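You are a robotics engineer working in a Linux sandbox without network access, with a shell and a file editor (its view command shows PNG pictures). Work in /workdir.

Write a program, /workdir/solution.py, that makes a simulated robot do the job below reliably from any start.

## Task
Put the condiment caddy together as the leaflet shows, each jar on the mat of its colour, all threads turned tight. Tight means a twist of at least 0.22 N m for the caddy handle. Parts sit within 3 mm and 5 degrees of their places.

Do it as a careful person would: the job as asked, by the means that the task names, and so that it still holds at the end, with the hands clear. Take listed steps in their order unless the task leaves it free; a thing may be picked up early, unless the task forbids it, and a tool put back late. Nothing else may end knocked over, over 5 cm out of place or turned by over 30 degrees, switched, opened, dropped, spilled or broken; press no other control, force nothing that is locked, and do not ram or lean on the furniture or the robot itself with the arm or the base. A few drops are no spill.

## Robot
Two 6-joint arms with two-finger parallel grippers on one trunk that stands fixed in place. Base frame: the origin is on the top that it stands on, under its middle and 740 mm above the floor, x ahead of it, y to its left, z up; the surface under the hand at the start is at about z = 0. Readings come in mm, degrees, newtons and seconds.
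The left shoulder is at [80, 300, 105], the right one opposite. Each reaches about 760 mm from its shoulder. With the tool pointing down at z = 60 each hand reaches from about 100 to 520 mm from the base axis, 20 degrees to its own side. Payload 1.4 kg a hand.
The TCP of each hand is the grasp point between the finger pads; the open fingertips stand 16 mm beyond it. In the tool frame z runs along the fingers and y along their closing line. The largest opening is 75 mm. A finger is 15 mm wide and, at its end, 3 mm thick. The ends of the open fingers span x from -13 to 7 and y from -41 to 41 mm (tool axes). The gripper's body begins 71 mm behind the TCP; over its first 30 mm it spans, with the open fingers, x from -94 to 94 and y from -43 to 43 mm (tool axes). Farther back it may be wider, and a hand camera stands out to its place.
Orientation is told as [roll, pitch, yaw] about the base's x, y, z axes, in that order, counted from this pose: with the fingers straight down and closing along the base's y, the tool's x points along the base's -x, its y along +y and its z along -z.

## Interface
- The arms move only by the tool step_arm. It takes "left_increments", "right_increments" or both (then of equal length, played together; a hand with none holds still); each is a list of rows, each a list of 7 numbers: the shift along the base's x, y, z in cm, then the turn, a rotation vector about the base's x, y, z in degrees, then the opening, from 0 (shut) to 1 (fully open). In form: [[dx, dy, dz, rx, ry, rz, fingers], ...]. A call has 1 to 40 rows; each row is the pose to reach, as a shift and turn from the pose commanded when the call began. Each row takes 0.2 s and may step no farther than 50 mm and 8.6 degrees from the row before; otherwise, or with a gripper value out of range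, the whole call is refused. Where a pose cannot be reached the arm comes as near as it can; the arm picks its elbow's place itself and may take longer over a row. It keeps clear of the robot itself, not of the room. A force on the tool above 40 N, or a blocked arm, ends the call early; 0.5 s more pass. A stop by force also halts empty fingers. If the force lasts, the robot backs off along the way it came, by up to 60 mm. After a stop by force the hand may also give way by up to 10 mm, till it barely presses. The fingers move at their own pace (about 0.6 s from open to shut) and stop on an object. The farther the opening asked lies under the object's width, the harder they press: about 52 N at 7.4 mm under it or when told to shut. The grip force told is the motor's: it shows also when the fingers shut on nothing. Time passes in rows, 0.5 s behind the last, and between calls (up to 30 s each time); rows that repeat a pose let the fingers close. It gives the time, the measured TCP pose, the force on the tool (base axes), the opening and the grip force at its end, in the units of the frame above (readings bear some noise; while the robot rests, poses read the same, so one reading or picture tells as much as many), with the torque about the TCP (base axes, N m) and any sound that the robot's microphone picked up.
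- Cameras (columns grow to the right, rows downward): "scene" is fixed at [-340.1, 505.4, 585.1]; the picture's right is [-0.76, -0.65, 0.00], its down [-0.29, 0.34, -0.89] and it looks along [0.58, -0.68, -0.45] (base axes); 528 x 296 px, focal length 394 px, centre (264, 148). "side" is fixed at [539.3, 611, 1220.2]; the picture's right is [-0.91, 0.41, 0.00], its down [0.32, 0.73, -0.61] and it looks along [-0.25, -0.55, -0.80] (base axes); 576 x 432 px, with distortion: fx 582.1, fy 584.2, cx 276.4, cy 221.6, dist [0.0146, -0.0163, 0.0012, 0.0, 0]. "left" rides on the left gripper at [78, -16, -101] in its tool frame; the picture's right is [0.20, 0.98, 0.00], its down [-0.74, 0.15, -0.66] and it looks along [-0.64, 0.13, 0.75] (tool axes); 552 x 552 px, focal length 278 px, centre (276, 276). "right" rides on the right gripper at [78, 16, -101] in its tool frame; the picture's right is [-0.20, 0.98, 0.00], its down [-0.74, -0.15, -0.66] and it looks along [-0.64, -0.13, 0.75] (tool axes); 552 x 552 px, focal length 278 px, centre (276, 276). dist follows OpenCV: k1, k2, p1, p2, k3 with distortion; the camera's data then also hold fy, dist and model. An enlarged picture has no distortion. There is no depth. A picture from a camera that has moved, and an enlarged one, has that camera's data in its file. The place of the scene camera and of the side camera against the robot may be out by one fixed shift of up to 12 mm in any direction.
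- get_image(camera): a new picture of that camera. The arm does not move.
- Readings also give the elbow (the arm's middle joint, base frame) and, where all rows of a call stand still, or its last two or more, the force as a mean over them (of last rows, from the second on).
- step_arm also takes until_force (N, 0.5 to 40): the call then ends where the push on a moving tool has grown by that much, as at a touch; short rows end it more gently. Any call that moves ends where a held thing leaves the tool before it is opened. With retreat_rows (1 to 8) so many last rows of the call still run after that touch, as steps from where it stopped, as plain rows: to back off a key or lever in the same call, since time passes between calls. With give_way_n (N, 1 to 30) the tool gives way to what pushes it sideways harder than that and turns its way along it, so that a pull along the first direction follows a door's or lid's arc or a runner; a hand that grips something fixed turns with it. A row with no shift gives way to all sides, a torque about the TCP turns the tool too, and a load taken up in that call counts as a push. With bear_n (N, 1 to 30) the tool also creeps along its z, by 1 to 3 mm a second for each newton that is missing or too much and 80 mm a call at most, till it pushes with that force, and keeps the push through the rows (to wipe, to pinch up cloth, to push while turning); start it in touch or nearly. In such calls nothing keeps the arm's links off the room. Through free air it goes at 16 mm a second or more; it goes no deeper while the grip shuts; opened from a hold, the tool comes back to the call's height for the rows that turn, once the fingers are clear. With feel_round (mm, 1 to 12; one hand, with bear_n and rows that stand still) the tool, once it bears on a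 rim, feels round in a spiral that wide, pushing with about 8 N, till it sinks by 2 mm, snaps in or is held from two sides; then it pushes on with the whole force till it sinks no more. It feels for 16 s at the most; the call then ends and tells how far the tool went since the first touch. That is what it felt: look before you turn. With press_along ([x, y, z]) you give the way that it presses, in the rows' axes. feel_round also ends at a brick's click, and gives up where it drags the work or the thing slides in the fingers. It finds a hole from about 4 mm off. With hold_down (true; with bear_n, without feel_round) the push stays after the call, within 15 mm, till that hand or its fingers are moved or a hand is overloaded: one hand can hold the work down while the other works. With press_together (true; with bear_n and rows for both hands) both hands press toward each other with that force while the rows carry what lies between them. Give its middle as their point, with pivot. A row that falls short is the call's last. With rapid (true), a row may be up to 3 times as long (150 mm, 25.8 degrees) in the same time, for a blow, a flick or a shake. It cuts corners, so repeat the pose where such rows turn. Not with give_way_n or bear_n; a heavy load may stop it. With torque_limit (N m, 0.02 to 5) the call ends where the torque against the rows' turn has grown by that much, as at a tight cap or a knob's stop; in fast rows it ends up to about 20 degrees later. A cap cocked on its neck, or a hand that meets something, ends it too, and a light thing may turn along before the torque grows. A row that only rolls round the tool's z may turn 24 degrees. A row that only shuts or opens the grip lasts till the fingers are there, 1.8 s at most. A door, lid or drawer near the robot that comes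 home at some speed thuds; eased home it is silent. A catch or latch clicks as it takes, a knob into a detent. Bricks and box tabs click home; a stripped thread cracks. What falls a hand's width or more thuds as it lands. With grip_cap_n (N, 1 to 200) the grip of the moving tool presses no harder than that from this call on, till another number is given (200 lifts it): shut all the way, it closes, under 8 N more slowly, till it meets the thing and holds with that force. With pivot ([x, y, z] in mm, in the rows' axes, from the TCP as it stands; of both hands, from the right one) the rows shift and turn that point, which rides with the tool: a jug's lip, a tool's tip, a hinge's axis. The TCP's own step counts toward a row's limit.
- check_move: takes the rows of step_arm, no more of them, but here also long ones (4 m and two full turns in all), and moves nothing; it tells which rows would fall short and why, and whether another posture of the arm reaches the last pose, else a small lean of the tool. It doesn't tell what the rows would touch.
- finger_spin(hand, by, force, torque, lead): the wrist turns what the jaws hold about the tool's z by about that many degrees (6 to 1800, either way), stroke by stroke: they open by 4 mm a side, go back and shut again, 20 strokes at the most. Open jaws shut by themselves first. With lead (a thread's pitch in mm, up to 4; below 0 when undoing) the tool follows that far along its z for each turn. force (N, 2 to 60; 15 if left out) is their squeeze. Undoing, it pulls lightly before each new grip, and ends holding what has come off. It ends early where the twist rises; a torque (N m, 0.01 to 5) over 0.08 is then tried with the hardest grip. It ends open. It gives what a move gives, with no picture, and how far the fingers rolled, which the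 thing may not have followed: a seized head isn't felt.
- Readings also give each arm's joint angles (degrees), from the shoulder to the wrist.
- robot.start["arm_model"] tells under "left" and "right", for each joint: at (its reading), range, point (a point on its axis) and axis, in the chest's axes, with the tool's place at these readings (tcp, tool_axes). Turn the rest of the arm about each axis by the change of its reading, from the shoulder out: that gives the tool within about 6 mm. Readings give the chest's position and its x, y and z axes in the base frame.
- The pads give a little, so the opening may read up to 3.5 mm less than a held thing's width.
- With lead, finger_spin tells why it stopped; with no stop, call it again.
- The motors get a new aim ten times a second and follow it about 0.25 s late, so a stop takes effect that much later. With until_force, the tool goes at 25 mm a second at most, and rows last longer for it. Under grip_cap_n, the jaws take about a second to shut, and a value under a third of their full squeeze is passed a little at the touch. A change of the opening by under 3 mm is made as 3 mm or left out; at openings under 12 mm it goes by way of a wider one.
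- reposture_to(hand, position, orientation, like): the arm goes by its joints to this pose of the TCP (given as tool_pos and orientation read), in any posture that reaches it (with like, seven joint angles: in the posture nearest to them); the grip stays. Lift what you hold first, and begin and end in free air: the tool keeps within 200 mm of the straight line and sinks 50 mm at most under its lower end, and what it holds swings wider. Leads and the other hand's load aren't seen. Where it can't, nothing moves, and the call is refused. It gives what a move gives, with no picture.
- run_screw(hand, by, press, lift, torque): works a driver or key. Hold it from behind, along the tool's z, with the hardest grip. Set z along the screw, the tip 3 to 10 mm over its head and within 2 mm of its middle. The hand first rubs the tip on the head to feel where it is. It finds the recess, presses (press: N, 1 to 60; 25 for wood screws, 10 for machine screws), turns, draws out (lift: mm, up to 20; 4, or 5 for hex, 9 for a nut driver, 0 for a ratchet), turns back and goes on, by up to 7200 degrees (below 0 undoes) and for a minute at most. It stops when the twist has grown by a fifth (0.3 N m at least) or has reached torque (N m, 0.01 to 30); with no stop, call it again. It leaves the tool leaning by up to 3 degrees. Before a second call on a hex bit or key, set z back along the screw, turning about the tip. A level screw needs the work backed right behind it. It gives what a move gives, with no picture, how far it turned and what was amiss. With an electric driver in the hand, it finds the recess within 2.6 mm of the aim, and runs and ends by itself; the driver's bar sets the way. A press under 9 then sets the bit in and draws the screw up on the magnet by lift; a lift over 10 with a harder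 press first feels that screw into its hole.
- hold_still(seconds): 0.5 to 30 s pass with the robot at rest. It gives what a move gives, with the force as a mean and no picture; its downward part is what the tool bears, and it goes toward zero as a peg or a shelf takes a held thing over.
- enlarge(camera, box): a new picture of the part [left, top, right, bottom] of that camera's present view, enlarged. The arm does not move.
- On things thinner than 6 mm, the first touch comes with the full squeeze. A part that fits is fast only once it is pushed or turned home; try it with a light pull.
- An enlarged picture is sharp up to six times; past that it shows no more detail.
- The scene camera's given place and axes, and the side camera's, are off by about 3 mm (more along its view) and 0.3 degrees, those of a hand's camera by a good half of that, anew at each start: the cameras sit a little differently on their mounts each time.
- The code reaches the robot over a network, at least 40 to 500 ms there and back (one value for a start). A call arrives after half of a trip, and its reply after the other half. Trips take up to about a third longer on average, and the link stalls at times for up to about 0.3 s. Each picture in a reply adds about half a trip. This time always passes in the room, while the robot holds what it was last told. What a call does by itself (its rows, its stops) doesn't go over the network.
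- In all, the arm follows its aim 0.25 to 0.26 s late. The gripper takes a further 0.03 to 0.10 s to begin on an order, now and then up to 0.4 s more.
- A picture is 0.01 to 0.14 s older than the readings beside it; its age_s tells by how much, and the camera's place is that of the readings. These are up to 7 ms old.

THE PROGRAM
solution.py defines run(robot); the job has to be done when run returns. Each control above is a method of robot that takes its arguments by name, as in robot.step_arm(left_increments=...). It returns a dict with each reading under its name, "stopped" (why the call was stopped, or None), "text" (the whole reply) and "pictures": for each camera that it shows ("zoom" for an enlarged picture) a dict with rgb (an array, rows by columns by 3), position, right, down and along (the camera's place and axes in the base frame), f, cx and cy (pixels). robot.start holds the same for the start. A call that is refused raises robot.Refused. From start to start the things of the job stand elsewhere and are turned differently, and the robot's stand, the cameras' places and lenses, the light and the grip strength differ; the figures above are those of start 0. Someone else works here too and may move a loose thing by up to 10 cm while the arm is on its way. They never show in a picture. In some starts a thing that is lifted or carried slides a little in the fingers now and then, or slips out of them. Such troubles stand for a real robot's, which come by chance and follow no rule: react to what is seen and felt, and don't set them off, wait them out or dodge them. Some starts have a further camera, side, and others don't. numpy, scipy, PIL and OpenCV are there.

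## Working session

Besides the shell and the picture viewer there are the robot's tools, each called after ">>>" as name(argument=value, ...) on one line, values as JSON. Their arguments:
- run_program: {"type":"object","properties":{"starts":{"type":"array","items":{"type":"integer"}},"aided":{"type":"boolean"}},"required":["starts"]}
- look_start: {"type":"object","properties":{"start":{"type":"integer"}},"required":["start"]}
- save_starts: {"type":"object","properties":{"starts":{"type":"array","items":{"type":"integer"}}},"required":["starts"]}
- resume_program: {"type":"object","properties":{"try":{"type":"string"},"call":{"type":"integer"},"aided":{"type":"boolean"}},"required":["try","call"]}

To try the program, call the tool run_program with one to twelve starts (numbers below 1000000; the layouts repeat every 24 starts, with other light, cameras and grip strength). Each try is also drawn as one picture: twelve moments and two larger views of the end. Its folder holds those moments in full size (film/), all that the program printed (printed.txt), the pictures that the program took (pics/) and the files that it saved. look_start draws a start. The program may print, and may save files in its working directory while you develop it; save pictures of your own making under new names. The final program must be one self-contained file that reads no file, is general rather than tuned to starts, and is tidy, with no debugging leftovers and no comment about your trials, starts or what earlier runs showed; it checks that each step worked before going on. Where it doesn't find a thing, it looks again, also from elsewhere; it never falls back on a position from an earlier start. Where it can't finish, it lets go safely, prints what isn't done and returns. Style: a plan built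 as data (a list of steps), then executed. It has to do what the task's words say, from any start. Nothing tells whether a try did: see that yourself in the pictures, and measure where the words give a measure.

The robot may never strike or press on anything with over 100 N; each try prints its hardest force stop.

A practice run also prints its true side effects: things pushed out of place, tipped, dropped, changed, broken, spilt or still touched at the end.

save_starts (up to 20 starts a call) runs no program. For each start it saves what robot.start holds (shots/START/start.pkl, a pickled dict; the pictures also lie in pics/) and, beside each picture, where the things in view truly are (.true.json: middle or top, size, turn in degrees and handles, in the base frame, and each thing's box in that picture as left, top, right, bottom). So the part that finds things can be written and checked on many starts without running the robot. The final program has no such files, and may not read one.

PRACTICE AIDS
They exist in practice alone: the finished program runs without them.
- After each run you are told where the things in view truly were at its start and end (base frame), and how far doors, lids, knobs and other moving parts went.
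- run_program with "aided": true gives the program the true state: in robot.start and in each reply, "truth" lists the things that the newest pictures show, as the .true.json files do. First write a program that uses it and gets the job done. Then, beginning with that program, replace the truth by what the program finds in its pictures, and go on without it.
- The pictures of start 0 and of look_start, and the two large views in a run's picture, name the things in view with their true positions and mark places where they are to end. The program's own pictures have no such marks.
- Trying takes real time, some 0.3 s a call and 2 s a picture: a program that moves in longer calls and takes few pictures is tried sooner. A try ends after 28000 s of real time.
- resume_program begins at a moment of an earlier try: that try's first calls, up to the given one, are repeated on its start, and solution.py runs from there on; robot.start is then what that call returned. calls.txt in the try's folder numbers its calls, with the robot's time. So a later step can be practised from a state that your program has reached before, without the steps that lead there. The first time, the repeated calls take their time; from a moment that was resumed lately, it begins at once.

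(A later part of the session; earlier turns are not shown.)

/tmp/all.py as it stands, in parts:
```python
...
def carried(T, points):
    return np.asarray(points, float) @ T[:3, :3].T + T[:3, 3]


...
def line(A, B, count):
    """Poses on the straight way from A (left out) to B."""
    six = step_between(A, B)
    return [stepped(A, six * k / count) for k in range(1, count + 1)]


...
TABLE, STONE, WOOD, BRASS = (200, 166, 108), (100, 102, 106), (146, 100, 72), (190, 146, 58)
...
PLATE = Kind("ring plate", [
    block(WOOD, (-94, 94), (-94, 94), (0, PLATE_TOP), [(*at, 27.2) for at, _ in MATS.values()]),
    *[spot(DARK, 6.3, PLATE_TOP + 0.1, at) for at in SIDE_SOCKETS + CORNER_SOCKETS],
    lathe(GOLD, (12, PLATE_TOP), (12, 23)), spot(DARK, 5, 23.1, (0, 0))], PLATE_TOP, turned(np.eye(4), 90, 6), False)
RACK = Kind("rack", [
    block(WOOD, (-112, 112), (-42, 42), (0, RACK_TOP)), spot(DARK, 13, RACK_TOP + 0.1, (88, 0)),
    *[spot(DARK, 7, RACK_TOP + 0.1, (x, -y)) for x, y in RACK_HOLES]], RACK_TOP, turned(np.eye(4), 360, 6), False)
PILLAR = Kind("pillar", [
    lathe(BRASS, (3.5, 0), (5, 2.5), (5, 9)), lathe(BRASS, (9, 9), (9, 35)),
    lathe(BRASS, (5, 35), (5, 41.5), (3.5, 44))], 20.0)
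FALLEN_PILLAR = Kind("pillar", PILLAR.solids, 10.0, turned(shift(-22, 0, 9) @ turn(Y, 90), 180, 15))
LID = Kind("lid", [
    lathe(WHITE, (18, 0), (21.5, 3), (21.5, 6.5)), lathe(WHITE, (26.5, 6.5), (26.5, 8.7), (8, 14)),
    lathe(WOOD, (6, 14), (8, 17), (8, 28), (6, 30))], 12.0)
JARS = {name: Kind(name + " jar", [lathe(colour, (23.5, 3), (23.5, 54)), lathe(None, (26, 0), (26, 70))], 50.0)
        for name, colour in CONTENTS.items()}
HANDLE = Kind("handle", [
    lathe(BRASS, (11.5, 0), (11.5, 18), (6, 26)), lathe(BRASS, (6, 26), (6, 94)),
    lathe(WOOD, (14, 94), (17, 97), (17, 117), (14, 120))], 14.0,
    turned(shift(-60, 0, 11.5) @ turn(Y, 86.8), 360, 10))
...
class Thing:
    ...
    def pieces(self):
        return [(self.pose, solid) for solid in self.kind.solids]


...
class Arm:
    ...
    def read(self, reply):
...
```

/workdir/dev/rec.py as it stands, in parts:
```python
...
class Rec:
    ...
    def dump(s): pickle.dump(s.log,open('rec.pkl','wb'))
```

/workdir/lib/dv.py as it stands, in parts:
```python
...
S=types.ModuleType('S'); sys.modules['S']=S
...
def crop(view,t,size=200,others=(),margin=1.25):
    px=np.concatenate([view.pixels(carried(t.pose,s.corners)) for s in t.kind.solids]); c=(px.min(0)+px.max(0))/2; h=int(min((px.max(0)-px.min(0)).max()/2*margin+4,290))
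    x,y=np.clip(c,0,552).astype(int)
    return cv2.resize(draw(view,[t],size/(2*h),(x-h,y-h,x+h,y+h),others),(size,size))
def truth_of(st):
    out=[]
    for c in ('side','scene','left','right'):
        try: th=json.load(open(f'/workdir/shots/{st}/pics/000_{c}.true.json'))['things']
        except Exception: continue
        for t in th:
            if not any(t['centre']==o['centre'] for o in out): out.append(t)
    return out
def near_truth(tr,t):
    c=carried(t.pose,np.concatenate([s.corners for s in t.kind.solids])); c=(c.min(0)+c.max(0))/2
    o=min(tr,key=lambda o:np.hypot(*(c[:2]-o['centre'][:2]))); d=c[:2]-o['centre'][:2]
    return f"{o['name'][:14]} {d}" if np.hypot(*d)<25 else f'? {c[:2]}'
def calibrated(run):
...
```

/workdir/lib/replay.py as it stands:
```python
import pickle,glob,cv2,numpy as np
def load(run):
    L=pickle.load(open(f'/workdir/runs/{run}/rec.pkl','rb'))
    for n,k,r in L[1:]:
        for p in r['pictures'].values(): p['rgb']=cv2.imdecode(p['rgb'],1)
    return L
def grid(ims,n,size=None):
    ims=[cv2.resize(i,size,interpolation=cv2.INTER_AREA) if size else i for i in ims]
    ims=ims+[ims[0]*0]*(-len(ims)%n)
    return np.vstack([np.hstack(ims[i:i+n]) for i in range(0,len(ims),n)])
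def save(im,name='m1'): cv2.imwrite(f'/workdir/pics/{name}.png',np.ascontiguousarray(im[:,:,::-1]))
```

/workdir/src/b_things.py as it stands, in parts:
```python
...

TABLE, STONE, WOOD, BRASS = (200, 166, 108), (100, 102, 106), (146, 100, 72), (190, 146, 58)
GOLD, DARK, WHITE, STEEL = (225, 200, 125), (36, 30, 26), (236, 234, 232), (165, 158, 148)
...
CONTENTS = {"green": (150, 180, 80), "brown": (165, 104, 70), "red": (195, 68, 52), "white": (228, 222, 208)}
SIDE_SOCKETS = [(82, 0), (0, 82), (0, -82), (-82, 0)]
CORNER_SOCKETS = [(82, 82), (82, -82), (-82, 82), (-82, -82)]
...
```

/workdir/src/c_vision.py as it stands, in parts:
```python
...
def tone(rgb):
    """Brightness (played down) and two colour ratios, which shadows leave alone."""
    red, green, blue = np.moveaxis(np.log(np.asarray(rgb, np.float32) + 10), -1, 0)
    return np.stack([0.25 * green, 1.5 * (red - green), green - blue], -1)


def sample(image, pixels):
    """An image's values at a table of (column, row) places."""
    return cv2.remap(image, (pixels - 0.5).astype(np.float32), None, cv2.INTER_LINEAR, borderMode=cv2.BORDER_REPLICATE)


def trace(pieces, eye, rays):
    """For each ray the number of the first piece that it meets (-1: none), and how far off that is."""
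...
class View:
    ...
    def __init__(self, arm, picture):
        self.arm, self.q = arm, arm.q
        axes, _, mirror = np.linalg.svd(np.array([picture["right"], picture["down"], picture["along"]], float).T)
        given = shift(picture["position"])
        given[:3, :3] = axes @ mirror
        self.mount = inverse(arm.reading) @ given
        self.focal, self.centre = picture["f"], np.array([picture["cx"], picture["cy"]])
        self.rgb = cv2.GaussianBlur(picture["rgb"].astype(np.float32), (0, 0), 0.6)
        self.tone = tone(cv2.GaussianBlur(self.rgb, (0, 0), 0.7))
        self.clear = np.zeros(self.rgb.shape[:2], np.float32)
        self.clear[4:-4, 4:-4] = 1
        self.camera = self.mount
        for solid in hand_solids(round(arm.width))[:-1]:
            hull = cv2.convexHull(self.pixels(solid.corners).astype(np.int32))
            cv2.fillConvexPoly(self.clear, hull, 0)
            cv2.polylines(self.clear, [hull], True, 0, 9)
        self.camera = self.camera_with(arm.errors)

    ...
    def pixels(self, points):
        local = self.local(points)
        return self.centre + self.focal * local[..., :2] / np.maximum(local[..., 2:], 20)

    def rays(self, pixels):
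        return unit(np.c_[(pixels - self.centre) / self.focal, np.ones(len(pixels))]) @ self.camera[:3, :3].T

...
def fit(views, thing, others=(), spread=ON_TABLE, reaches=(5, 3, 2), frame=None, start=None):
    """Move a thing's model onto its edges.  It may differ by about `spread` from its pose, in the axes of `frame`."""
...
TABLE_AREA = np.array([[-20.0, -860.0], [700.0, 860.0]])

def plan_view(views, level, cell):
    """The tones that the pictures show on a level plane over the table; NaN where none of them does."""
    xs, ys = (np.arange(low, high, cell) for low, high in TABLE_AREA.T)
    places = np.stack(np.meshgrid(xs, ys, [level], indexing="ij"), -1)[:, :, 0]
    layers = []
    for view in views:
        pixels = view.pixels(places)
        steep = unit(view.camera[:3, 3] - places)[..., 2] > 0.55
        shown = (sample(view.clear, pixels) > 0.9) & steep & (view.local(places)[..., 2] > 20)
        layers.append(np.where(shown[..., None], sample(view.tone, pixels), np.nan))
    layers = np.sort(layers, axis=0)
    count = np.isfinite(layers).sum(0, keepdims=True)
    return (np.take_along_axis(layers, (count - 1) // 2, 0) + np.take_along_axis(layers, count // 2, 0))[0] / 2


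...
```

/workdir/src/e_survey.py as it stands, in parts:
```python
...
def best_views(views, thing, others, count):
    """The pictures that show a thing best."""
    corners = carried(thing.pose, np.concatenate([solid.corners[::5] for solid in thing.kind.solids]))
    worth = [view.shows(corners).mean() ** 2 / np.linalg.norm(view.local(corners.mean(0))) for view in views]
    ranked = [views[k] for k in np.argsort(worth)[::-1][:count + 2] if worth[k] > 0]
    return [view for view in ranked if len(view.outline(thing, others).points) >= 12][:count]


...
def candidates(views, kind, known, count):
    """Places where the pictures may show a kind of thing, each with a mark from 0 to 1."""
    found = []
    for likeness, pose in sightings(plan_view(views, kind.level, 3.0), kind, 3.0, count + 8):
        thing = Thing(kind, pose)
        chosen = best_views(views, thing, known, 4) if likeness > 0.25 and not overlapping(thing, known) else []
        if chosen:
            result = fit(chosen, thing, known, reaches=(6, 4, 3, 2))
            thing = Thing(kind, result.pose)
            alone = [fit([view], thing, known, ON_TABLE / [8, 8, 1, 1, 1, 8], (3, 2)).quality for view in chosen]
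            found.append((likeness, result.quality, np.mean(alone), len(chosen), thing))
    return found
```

View /workdir/pics/m1.png

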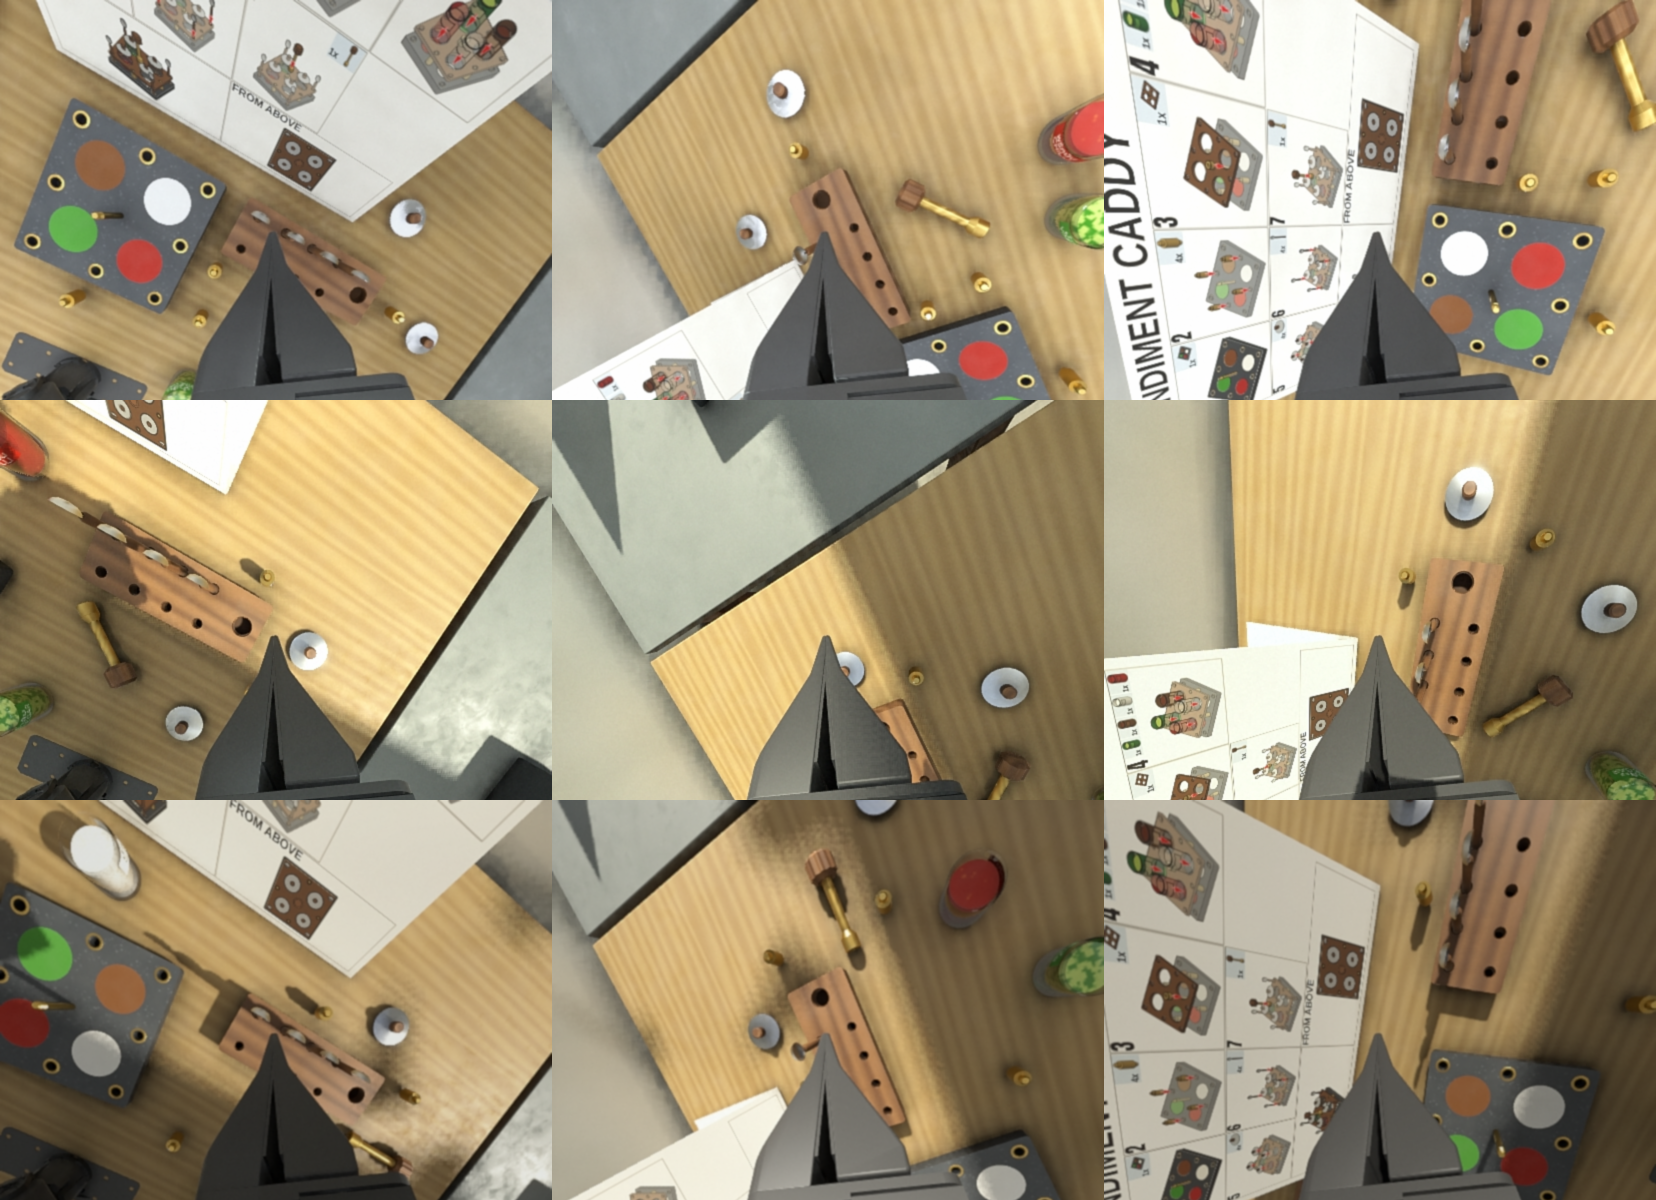

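```bash
cd /workdir && python3 - <<'E'
s=open('src/c_vision.py').read()
s=s.replace("np.float32) + 10)","np.float32) + 5)")
s=s.replace('''def sample(image''','''def evened(tones):
    """Take the light's strength and cast out of a picture, going by the bare table in it."""
    small = cv2.resize(tones, None, fx=0.125, fy=0.125, interpolation=cv2.INTER_AREA) - tone(TABLE)
    weights = np.exp(-np.square(small[..., 1:] / 0.1).sum(-1, keepdims=True))
    sums = np.dstack([small * weights, weights])
    sums = cv2.GaussianBlur(sums, (0, 0), 3) + 0.03 * sums.mean((0, 1))
    return tones - cv2.resize(sums[..., :3] / (sums[..., 3:] + 1e-4), tones.shape[1::-1])


def sample(image''')
s=s.replace("self.tone = tone(cv2.GaussianBlur(self.rgb, (0, 0), 0.7))","self.tone = evened(tone(cv2.GaussianBlur(self.rgb, (0, 0), 0.7)))")
s=s.replace("def plan_view(views, level, cell):","def plan_view(views, level, cell, known=()):")
s=s.replace('''    return (np.take_along_axis(layers, (count - 1) // 2, 0) + np.take_along_axis(layers, count // 2, 0))[0] / 2
''','''    plan = (np.take_along_axis(layers, (count - 1) // 2, 0) + np.take_along_axis(layers, count // 2, 0))[0] / 2
    for thing in known:
        for pose, solid in thing.pieces():
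            corners = (carried(pose, solid.corners)[:, :2] - TABLE_AREA[0]) / cell
            cv2.fillConvexPoly(plan, cv2.convexHull(corners[:, ::-1].round().astype(np.int32)), tone(TABLE).tolist())
    return plan
''')
open('src/c_vision.py','w').write(s)
s=open('src/e_survey.py').read()
s=s.replace("plan_view(views, kind.level, 3.0)","plan_view(views, kind.level, 3.0, known)").replace("count + 8","count + 4")
open('src/e_survey.py','w').write(s)
E
cat > /tmp/v.py <<'E'
import sys; sys.path.insert(0,'lib')
from dv import *
rows=[]; col={}
for st in map(int,sys.argv[1:]):
    arms,V,base=calibrated(f'011_start{st}'); tr=truth_of(st); known=[base]; print('START',st,near_truth(tr,base))
    for kind,n in [(PLATE,1),(RACK,1),(HANDLE,1),(LID,4),*[(j,1) for j in JARS.values()],(PILLAR,4),(FALLEN_PILLAR,0)]:
        t=time.time(); C=candidates(V,kind,known if kind is not FALLEN_PILLAR else known[:-4],n); C.sort(key=lambda c:-c[0]*c[2])
        print(kind.name,' | '.join('%.2f %.2f %.2f n%d '%c[:4]+near_truth(tr,c[4]).split(' ',1)[1][-13:] for c in C[:n+1]))
        for c in C[:n]: known.append(c[4])
        if n and C:
            t=C[0][4]
            for v in best_views(V,t,known[:-n],1): rows.append(crop(v,Thing(kind,fit([v],t,known[:-n]).pose),220,known[:-n]))
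    for t in known:
        for v in best_views(V,t,[k for k in known if k is not t],3):
            pose=fit([v],t,[k for k in known if k is not t]).pose
            P=[(pose,s) for s in t.kind.solids if s.colour]; px=np.concatenate([v.pixels(carried(pose,s.corners)) for _,s in P])
            px=np.random.uniform(px.min(0),px.max(0),(1500,2)); px=px[sample(v.clear,px[None])[0]>.9]
            f=[trace(P,v.camera[:3,3],v.rays(px+d))[0] for d in ((0,0),(2,0),(-2,0),(0,2),(0,-2))]; ok=np.all(np.array(f)==f[0],0)
            tn=sample(v.tone,px[None])[0]
            for k,(_,s) in enumerate(P):
                m=ok&(f[0]==k)
                if m.sum()>4: col.setdefault((t.kind.name,s.colour),[]).append(np.median(tn[m],0))
    pickle.dump([(k.kind.name,k.pose) for k in known],open(f'/tmp/known{st}.pkl','wb'))
for k,v in col.items():
    m=np.median(v,0); g=m[0]*4; rgb=np.exp([g+m[1]/1.5,g,g-m[2]])-5
    print(k,rgb.round(),'tone*100',m*100,'nom',tone(k[1])*100,'sd',np.std(v,0)*100)
save(grid(rows,9))
E
timeout 500 python3 -u /tmp/v.py 0 3 7 8
```

```text
START 0 caddy base [0.1 1.3]
ring plate 0.62 0.76 0.79 n4 ate [0.1 1.9] | 0.44 0.75 0.79 n4 ate [0.6 2.1]
rack 0.58 0.56 0.57 n4 [-23.1  -4.3] | 0.54 0.34 0.36 n4 380.7 -476.4]
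handle 0.57 0.79 0.75 n4 249.8 -514.7] | 0.47 0.34 0.37 n4 242.4 -520.2]
lid 0.70 0.94 1.00 n4 lid [0.5 2.2] | 0.68 0.93 1.00 n4 d [-0.8  3.4] | 0.67 0.99 0.99 n4 lid [0.4 1.4] | 0.65 0.83 0.75 n4 511.6 -607.2] | 0.57 0.34 0.49 n4 [-14.4  11.8]
green jar 0.55 0.53 0.64 n4 129.7 -446.4] | 0.36 0.29 0.37 n4 120.9 -467.1]
brown jar 0.64 0.57 0.62 n4 jar [0.3 0.7] | 0.43 0.11 0.16 n4 [408.8 -22.6]
red jar 0.63 0.51 0.59 n4 e j [1.3 2.1] | 0.42 0.41 0.64 n4 e j [1.2 8.7]
white jar 0.68 0.71 0.73 n4 jar [0.9 2.8] | 0.56 0.16 0.21 n4 486.6 -517.3]
pillar 0.63 0.82 0.75 n4 lar [0.5 1.8] | 0.65 0.66 0.65 n4 lar [1.1 1.6] | 0.63 0.60 0.61 n4 lar [0.5 1.3] | 0.62 0.60 0.57 n4 lar [0.2 1.9] | 0.45 0.05 0.05 n4 [676.  177.3]
pillar 0.54 0.36 0.38 n4 [  6.9 -10.3]
START 3 caddy base [0.6 0.4]
ring plate 0.57 0.59 0.68 n4 e [-0.4  0.6] | 0.43 0.24 0.25 n4 [530.5 370.2]
rack 0.43 0.54 0.55 n4 [-23.5  -6.7] | 0.43 0.25 0.27 n4 380.7 -285.8]
handle 0.63 0.80 0.78 n4 272.4 -250.9] | 0.47 0.23 0.29 n4 210.9 -319. ]
lid 0.69 0.98 1.00 n4 d [-1.3  0.2] | 0.68 0.98 1.00 n4 lid [ 0. -0.] | 0.68 1.00 1.00 n4 214.2 -389.8] | 0.67 0.95 0.94 n4 d [-0.1 -1.4] | 0.52 0.35 0.42 n4 jar [1.  0.1]
green jar 0.60 0.52 0.59 n4 146.8 -191.6] | 0.41 0.18 0.17 n4 166.  -192.7]
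brown jar 0.62 0.52 0.54 n4 r [-1.5  2.3] | 0.48 0.08 0.12 n4 [448.6 198.8]
red jar 0.64 0.59 0.58 n4 e j [0.1 0.5] | 0.44 0.17 0.48 n4 j [-5.7  3.4]
white jar 0.68 0.64 0.73 n4 jar [1.4 1.2] | 0.57 0.15 0.15 n4 [513.9  90.6]
pillar 0.63 0.93 0.93 n4 r [-0.6  0.6] | 0.61 0.93 0.86 n4 lar [0.3 0.5] | 0.61 0.64 0.84 n4 r [-0.2 -0.8] | 0.63 0.77 0.76 n4 r [ 0.4 -1.1] | 0.45 0.05 0.06 n4 [660.6 512.8]
pillar 0.56 0.41 0.43 n4 r [11.3 -2.2]
START 7 caddy base [ 0.4 -0.1]
ring plate 0.55 0.48 0.62 n4 e [-0.3  2.2] | 0.41 0.16 0.20 n4 [419.8  53.6]
rack 0.51 0.42 0.42 n4 378.7 -509.6] | 0.51 0.30 0.29 n4 379.  -490.9]
handle 0.58 0.74 0.71 n4 314.1 -691.6] | 0.44 0.46 0.48 n4 320.  -666.3]
lid 0.67 1.00 1.00 n4 lid [1. 1.] | 0.66 0.74 1.00 n4 lid [2.7 0.4] | 0.62 0.82 0.78 n4 223.6 -779.6] | 0.61 0.84 0.79 n4 d [-1.5 -1. ] | 0.53 0.28 0.47 n4 r [ 7.6 -1.5]
green jar 0.60 0.57 0.56 n4 117.2 -505.2] | 0.43 0.29 0.34 n4 111.3 -529.8]
brown jar 0.67 0.72 0.74 n4 r [ 2.2 -1.5] | 0.40 0.17 0.30 n4 r [  3. -11.]
red jar 0.64 0.58 0.71 n4 j [-2.2  1.1] | 0.43 0.52 0.72 n4 j [-1.5  1.1]
white jar 0.62 0.72 0.76 n4 r [ 0.8 -1.6] | 0.56 0.19 0.17 n4 533.4 -481.5]
pillar 0.62 0.89 0.89 n4 r [-0.5  0.2] | 0.60 0.78 0.77 n3 r [-2.  -0.6] | 0.59 0.80 0.79 n4 r [-1.4 -0.9] | 0.60 0.76 0.77 n4 r [-1.7 -0.9] | 0.46 0.08 0.10 n3 670.  -659.8]
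pillar 0.53 0.49 0.58 n3 [ -4.5 -11.9]
START 8 caddy base [0.9 1. ]
ring plate 0.59 0.70 0.76 n4 e [-1.   1.9] | 0.43 0.28 0.29 n4 [338.6 218.4]
rack 0.58 0.56 0.60 n4 [-20.9  -6.1] | 0.54 0.30 0.32 n4 378.5 -331. ]
handle 0.62 0.73 0.77 n4 555.8 -518.5] | 0.46 0.28 0.33 n4 563.5 -525.4]
lid 0.68 0.99 1.00 n4 d [-4.2 -0.8] | 0.67 0.99 1.00 n4 d [-4.3 -1. ] | 0.67 0.81 0.77 n4 d [ 4.6 -0.2] | 0.65 0.79 0.77 n4 202.9 -540. ] | 0.55 0.43 0.42 n4 r [ 0.  -0.1]
green jar 0.63 0.52 0.54 n4 [147.  -98.4] | 0.46 0.29 0.29 n4 163.4 -101.1]
brown jar 0.62 0.59 0.70 n4 r [-7.4  3.9] | 0.50 0.18 0.37 n4 r [ 2.5 -2. ]
red jar 0.64 0.54 0.48 n4 e j [2.6 0. ] | 0.41 0.45 0.48 n4 j [ 4.  -1.4]
white jar 0.61 0.69 0.83 n4 r [ 0.7 -0.5] | 0.53 0.61 0.70 n4 r [ 4.9 -0.3]
pillar 0.63 0.76 0.87 n4 lar [2.4 3.1] | 0.63 0.82 0.82 n4 lar [3.  0.2] | 0.55 0.84 0.91 n4 lar [2.  2.9] | 0.46 0.22 0.32 n4 r [15.2  1.2] | 0.49 0.25 0.23 n4 r [-7.8 -1.3]
pillar 0.52 0.82 0.91 n4 r [ 3.2 -0.2]
('base', (100, 102, 106)) [141. 143. 134.] tone*100 [124.8  -1.2   6. ] nom [116.8  -2.8  -3.7] sd [3.2 1.3 2. ]
('base', (95, 175, 72)) [137. 229.  95.] tone*100 [136.4 -74.7  85.4] nom [129.8 -88.2  84.9] sd [4.2 3.5 3.1]
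('base', (150, 98, 62)) [204. 135.  81.] tone*100 [123.5  60.2  48.2] nom [115.9  61.3  43. ] sd [3.2 2.2 2.7]
('base', (205, 62, 52)) [258.  89.  71.] tone*100 [113.6 154.3  21.2] nom [105.1 171.4  16.2] sd [2.2 4.8 2.5]
('base', (236, 234, 232)) [330. 326. 307.] tone*100 [145.1   1.7   6.1] nom [136.9   1.2   0.8] sd [2.4 1.8 2.4]
('ring plate', (146, 100, 72)) [181. 136.  96.] tone*100 [123.7  41.7  32.9] nom [116.3  54.5  31. ] sd [2.1 2.8 2.5]
('ring plate', (36, 30, 26)) [92. 73. 47.] tone*100 [108.8  33.8  40.8] nom [88.9 23.7 12.1] sd [10.  12.8  4. ]
('ring plate', (225, 200, 125)) [221. 188. 102.] tone*100 [131.6  23.4  59.4] nom [133.1  17.3  45.5] sd [ 9.1 11.7  7.9]
('rack', (146, 100, 72)) [206. 157. 109.] tone*100 [127.1  39.7  34.9] nom [116.3  54.5  31. ] sd [2.1 2.5 2.3]
('rack', (36, 30, 26)) [53. 36. 23.] tone*100 [92.7 52.3 38. ] nom [88.9 23.7 12.1] sd [9.5 6.3 6.5]
('handle', (190, 146, 58)) [237. 194. 100.] tone*100 [132.3  29.4  63.9] nom [125.4  38.4  87.4] sd [4.4 3.8 6.3]
('handle', (146, 100, 72)) [163. 118.  80.] tone*100 [120.3  46.6  37.4] nom [116.3  54.5  31. ] sd [3.1 3.  2.6]
('lid', (236, 234, 232)) [249. 248. 237.] tone*100 [138.4   0.6   4.6] nom [136.9   1.2   0.8] sd [4.8 2.1 2.3]
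('lid', (146, 100, 72)) [156. 118.  86.] tone*100 [120.2  41.1  29.5] nom [116.3  54.5  31. ] sd [3.6 6.1 4. ]
('green jar', (150, 180, 80)) [192. 213. 113.] tone*100 [134.6 -15.3  61.4] nom [130.5 -26.5  77.8] sd [3.  3.8 7.4]
('brown jar', (165, 104, 70)) [158. 109.  77.] tone*100 [118.5  53.6  32.8] nom [117.3  66.7  37.4] sd [ 3.  15.4  9.7]
('red jar', (195, 68, 52)) [209.  85.  67.] tone*100 [112.5 129.8  21.9] nom [107.3 151.2  24.7] sd [ 2.7 12.9  3.6]
('white jar', (228, 222, 208)) [289. 286. 264.] tone*100 [141.9   1.5   8.2] nom [135.6   3.9   6.4] sd [2.3 1.6 2.5]
('pillar', (190, 146, 58)) [182. 143.  68.] tone*100 [124.9  35.4  70.8] nom [125.4  38.4  87.4] sd [ 7.5 12.4 16. ]
('base', (36, 30, 26)) [67. 56. 34.] tone*100 [102.6  25.   44.3] nom [88.9 23.7 12.1] sd [0. 0. 0.]
('base', (190, 146, 58)) [247. 224. 155.] tone*100 [135.9  14.   35.9] nom [125.4  38.4  87.4] sd [2.8 3.8 2.1]
```

View /workdir/pics/m1.png

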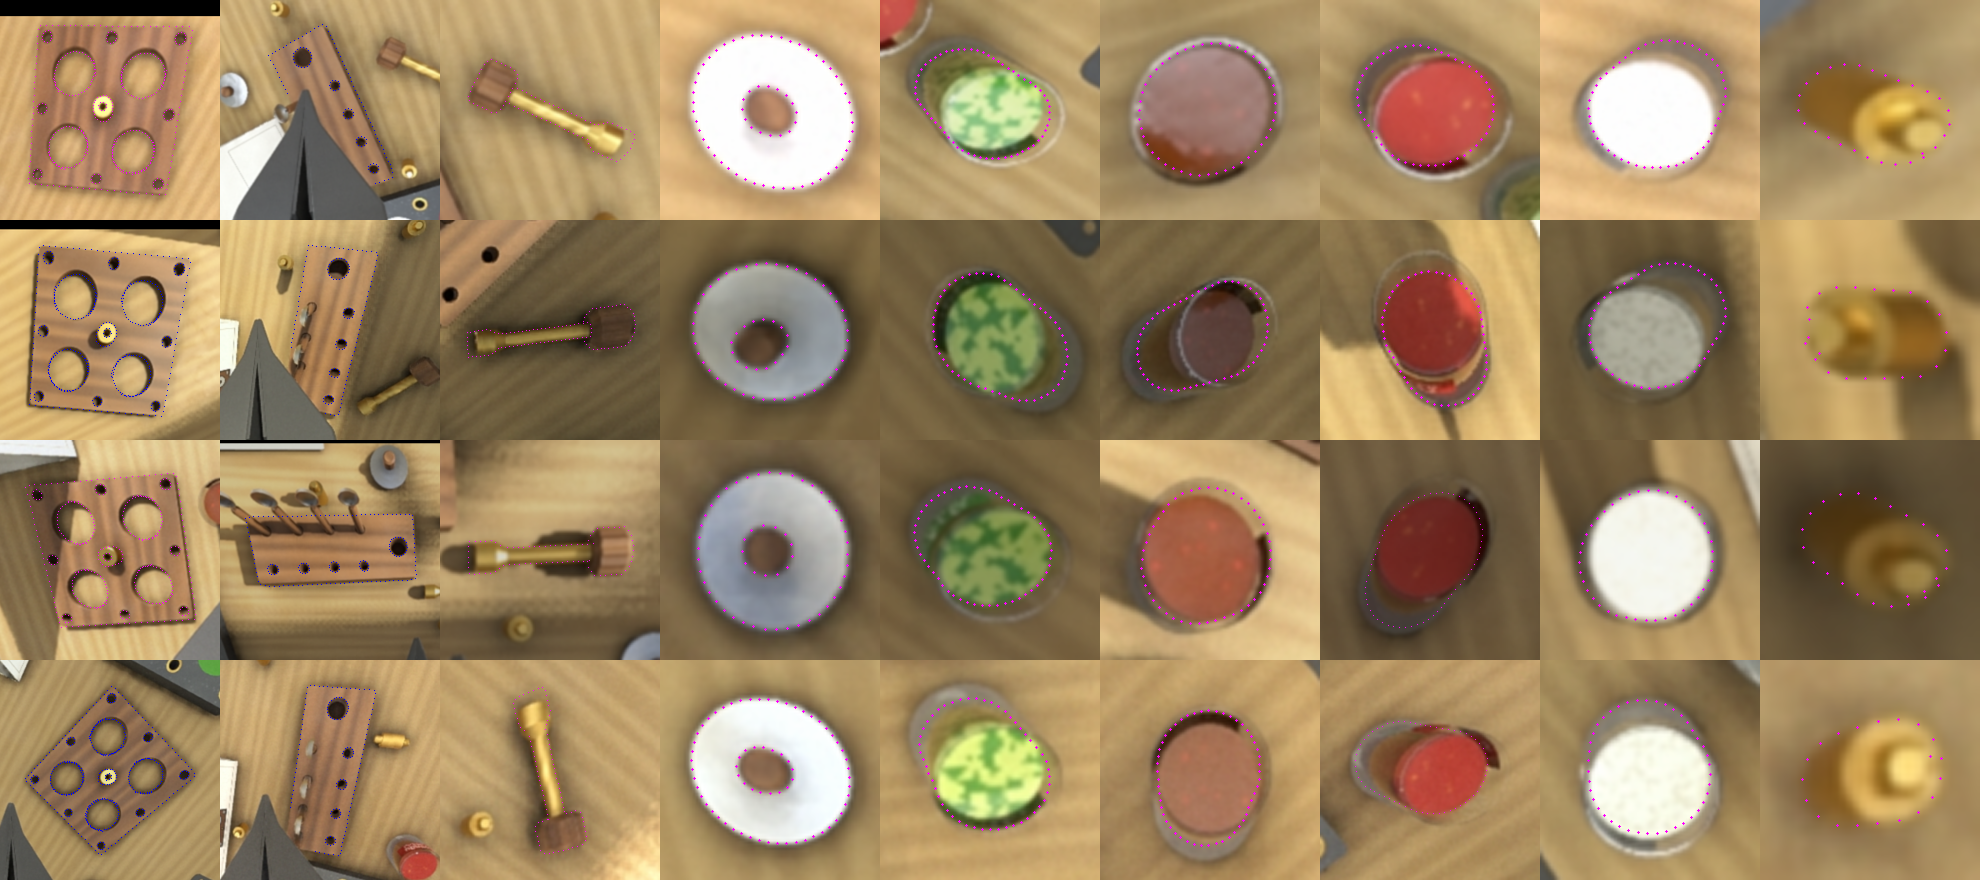

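```bash
cd /workdir && python3 - <<'E'
s=open('src/b_things.py').read()
a=s.index('TABLE, STONE'); b=s.index('SIDE_SOCKETS =')
s=s[:a]+'''TABLE, STONE, WOOD, BRASS = (152, 126, 82), (107, 109, 102), (138, 102, 72), (155, 122, 56)
GOLD, DARK, WHITE, STEEL = (190, 166, 98), (42, 33, 24), (220, 218, 207), (150, 147, 138)
MATS = {"green": ((-44, 44), (104, 174, 72)), "brown": ((44, 44), (155, 103, 62)),
        "red": ((-44, -44), (196, 68, 54)), "white": ((44, -44), WHITE)}
CONTENTS = {"green": (144, 164, 84), "brown": (128, 84, 58), "red": (165, 64, 51), "white": (220, 217, 200)}
'''+s[b:]
open('src/b_things.py','w').write(s)
E
cat > /tmp/v2.py <<'E'
import sys; sys.path.insert(0,'lib')
from dv import *
ims=[]
for st in (0,3,7,8):
    arms,V,base=calibrated(f'011_start{st}')
    for v in V: v.tone=v.rgb
    S.TABLE_AREA=np.array([[-120.,-860],[760,860]])
    p=np.nan_to_num(plan_view(V,0,2.0)).astype(np.uint8)[::-1,::-1].copy()
    for x in range(-100,760,100): cv2.line(p,(0,int(440-(x+120)/2)),(12,int(440-(x+120)/2)),(255,0,0)); cv2.putText(p,str(x),(14,int(444-(x+120)/2)),0,.35,(255,0,0))
    for y in range(-800,860,100): cv2.line(p,(int(430-y/2),428),(int(430-y/2),440),(255,0,0)); cv2.putText(p,str(y),(int(420-y/2),424),0,.35,(255,0,0))
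    ims.append(p)
save(grid(ims,2))
E
timeout 300 python3 -u /tmp/v2.py
```

```text
(no output)
```

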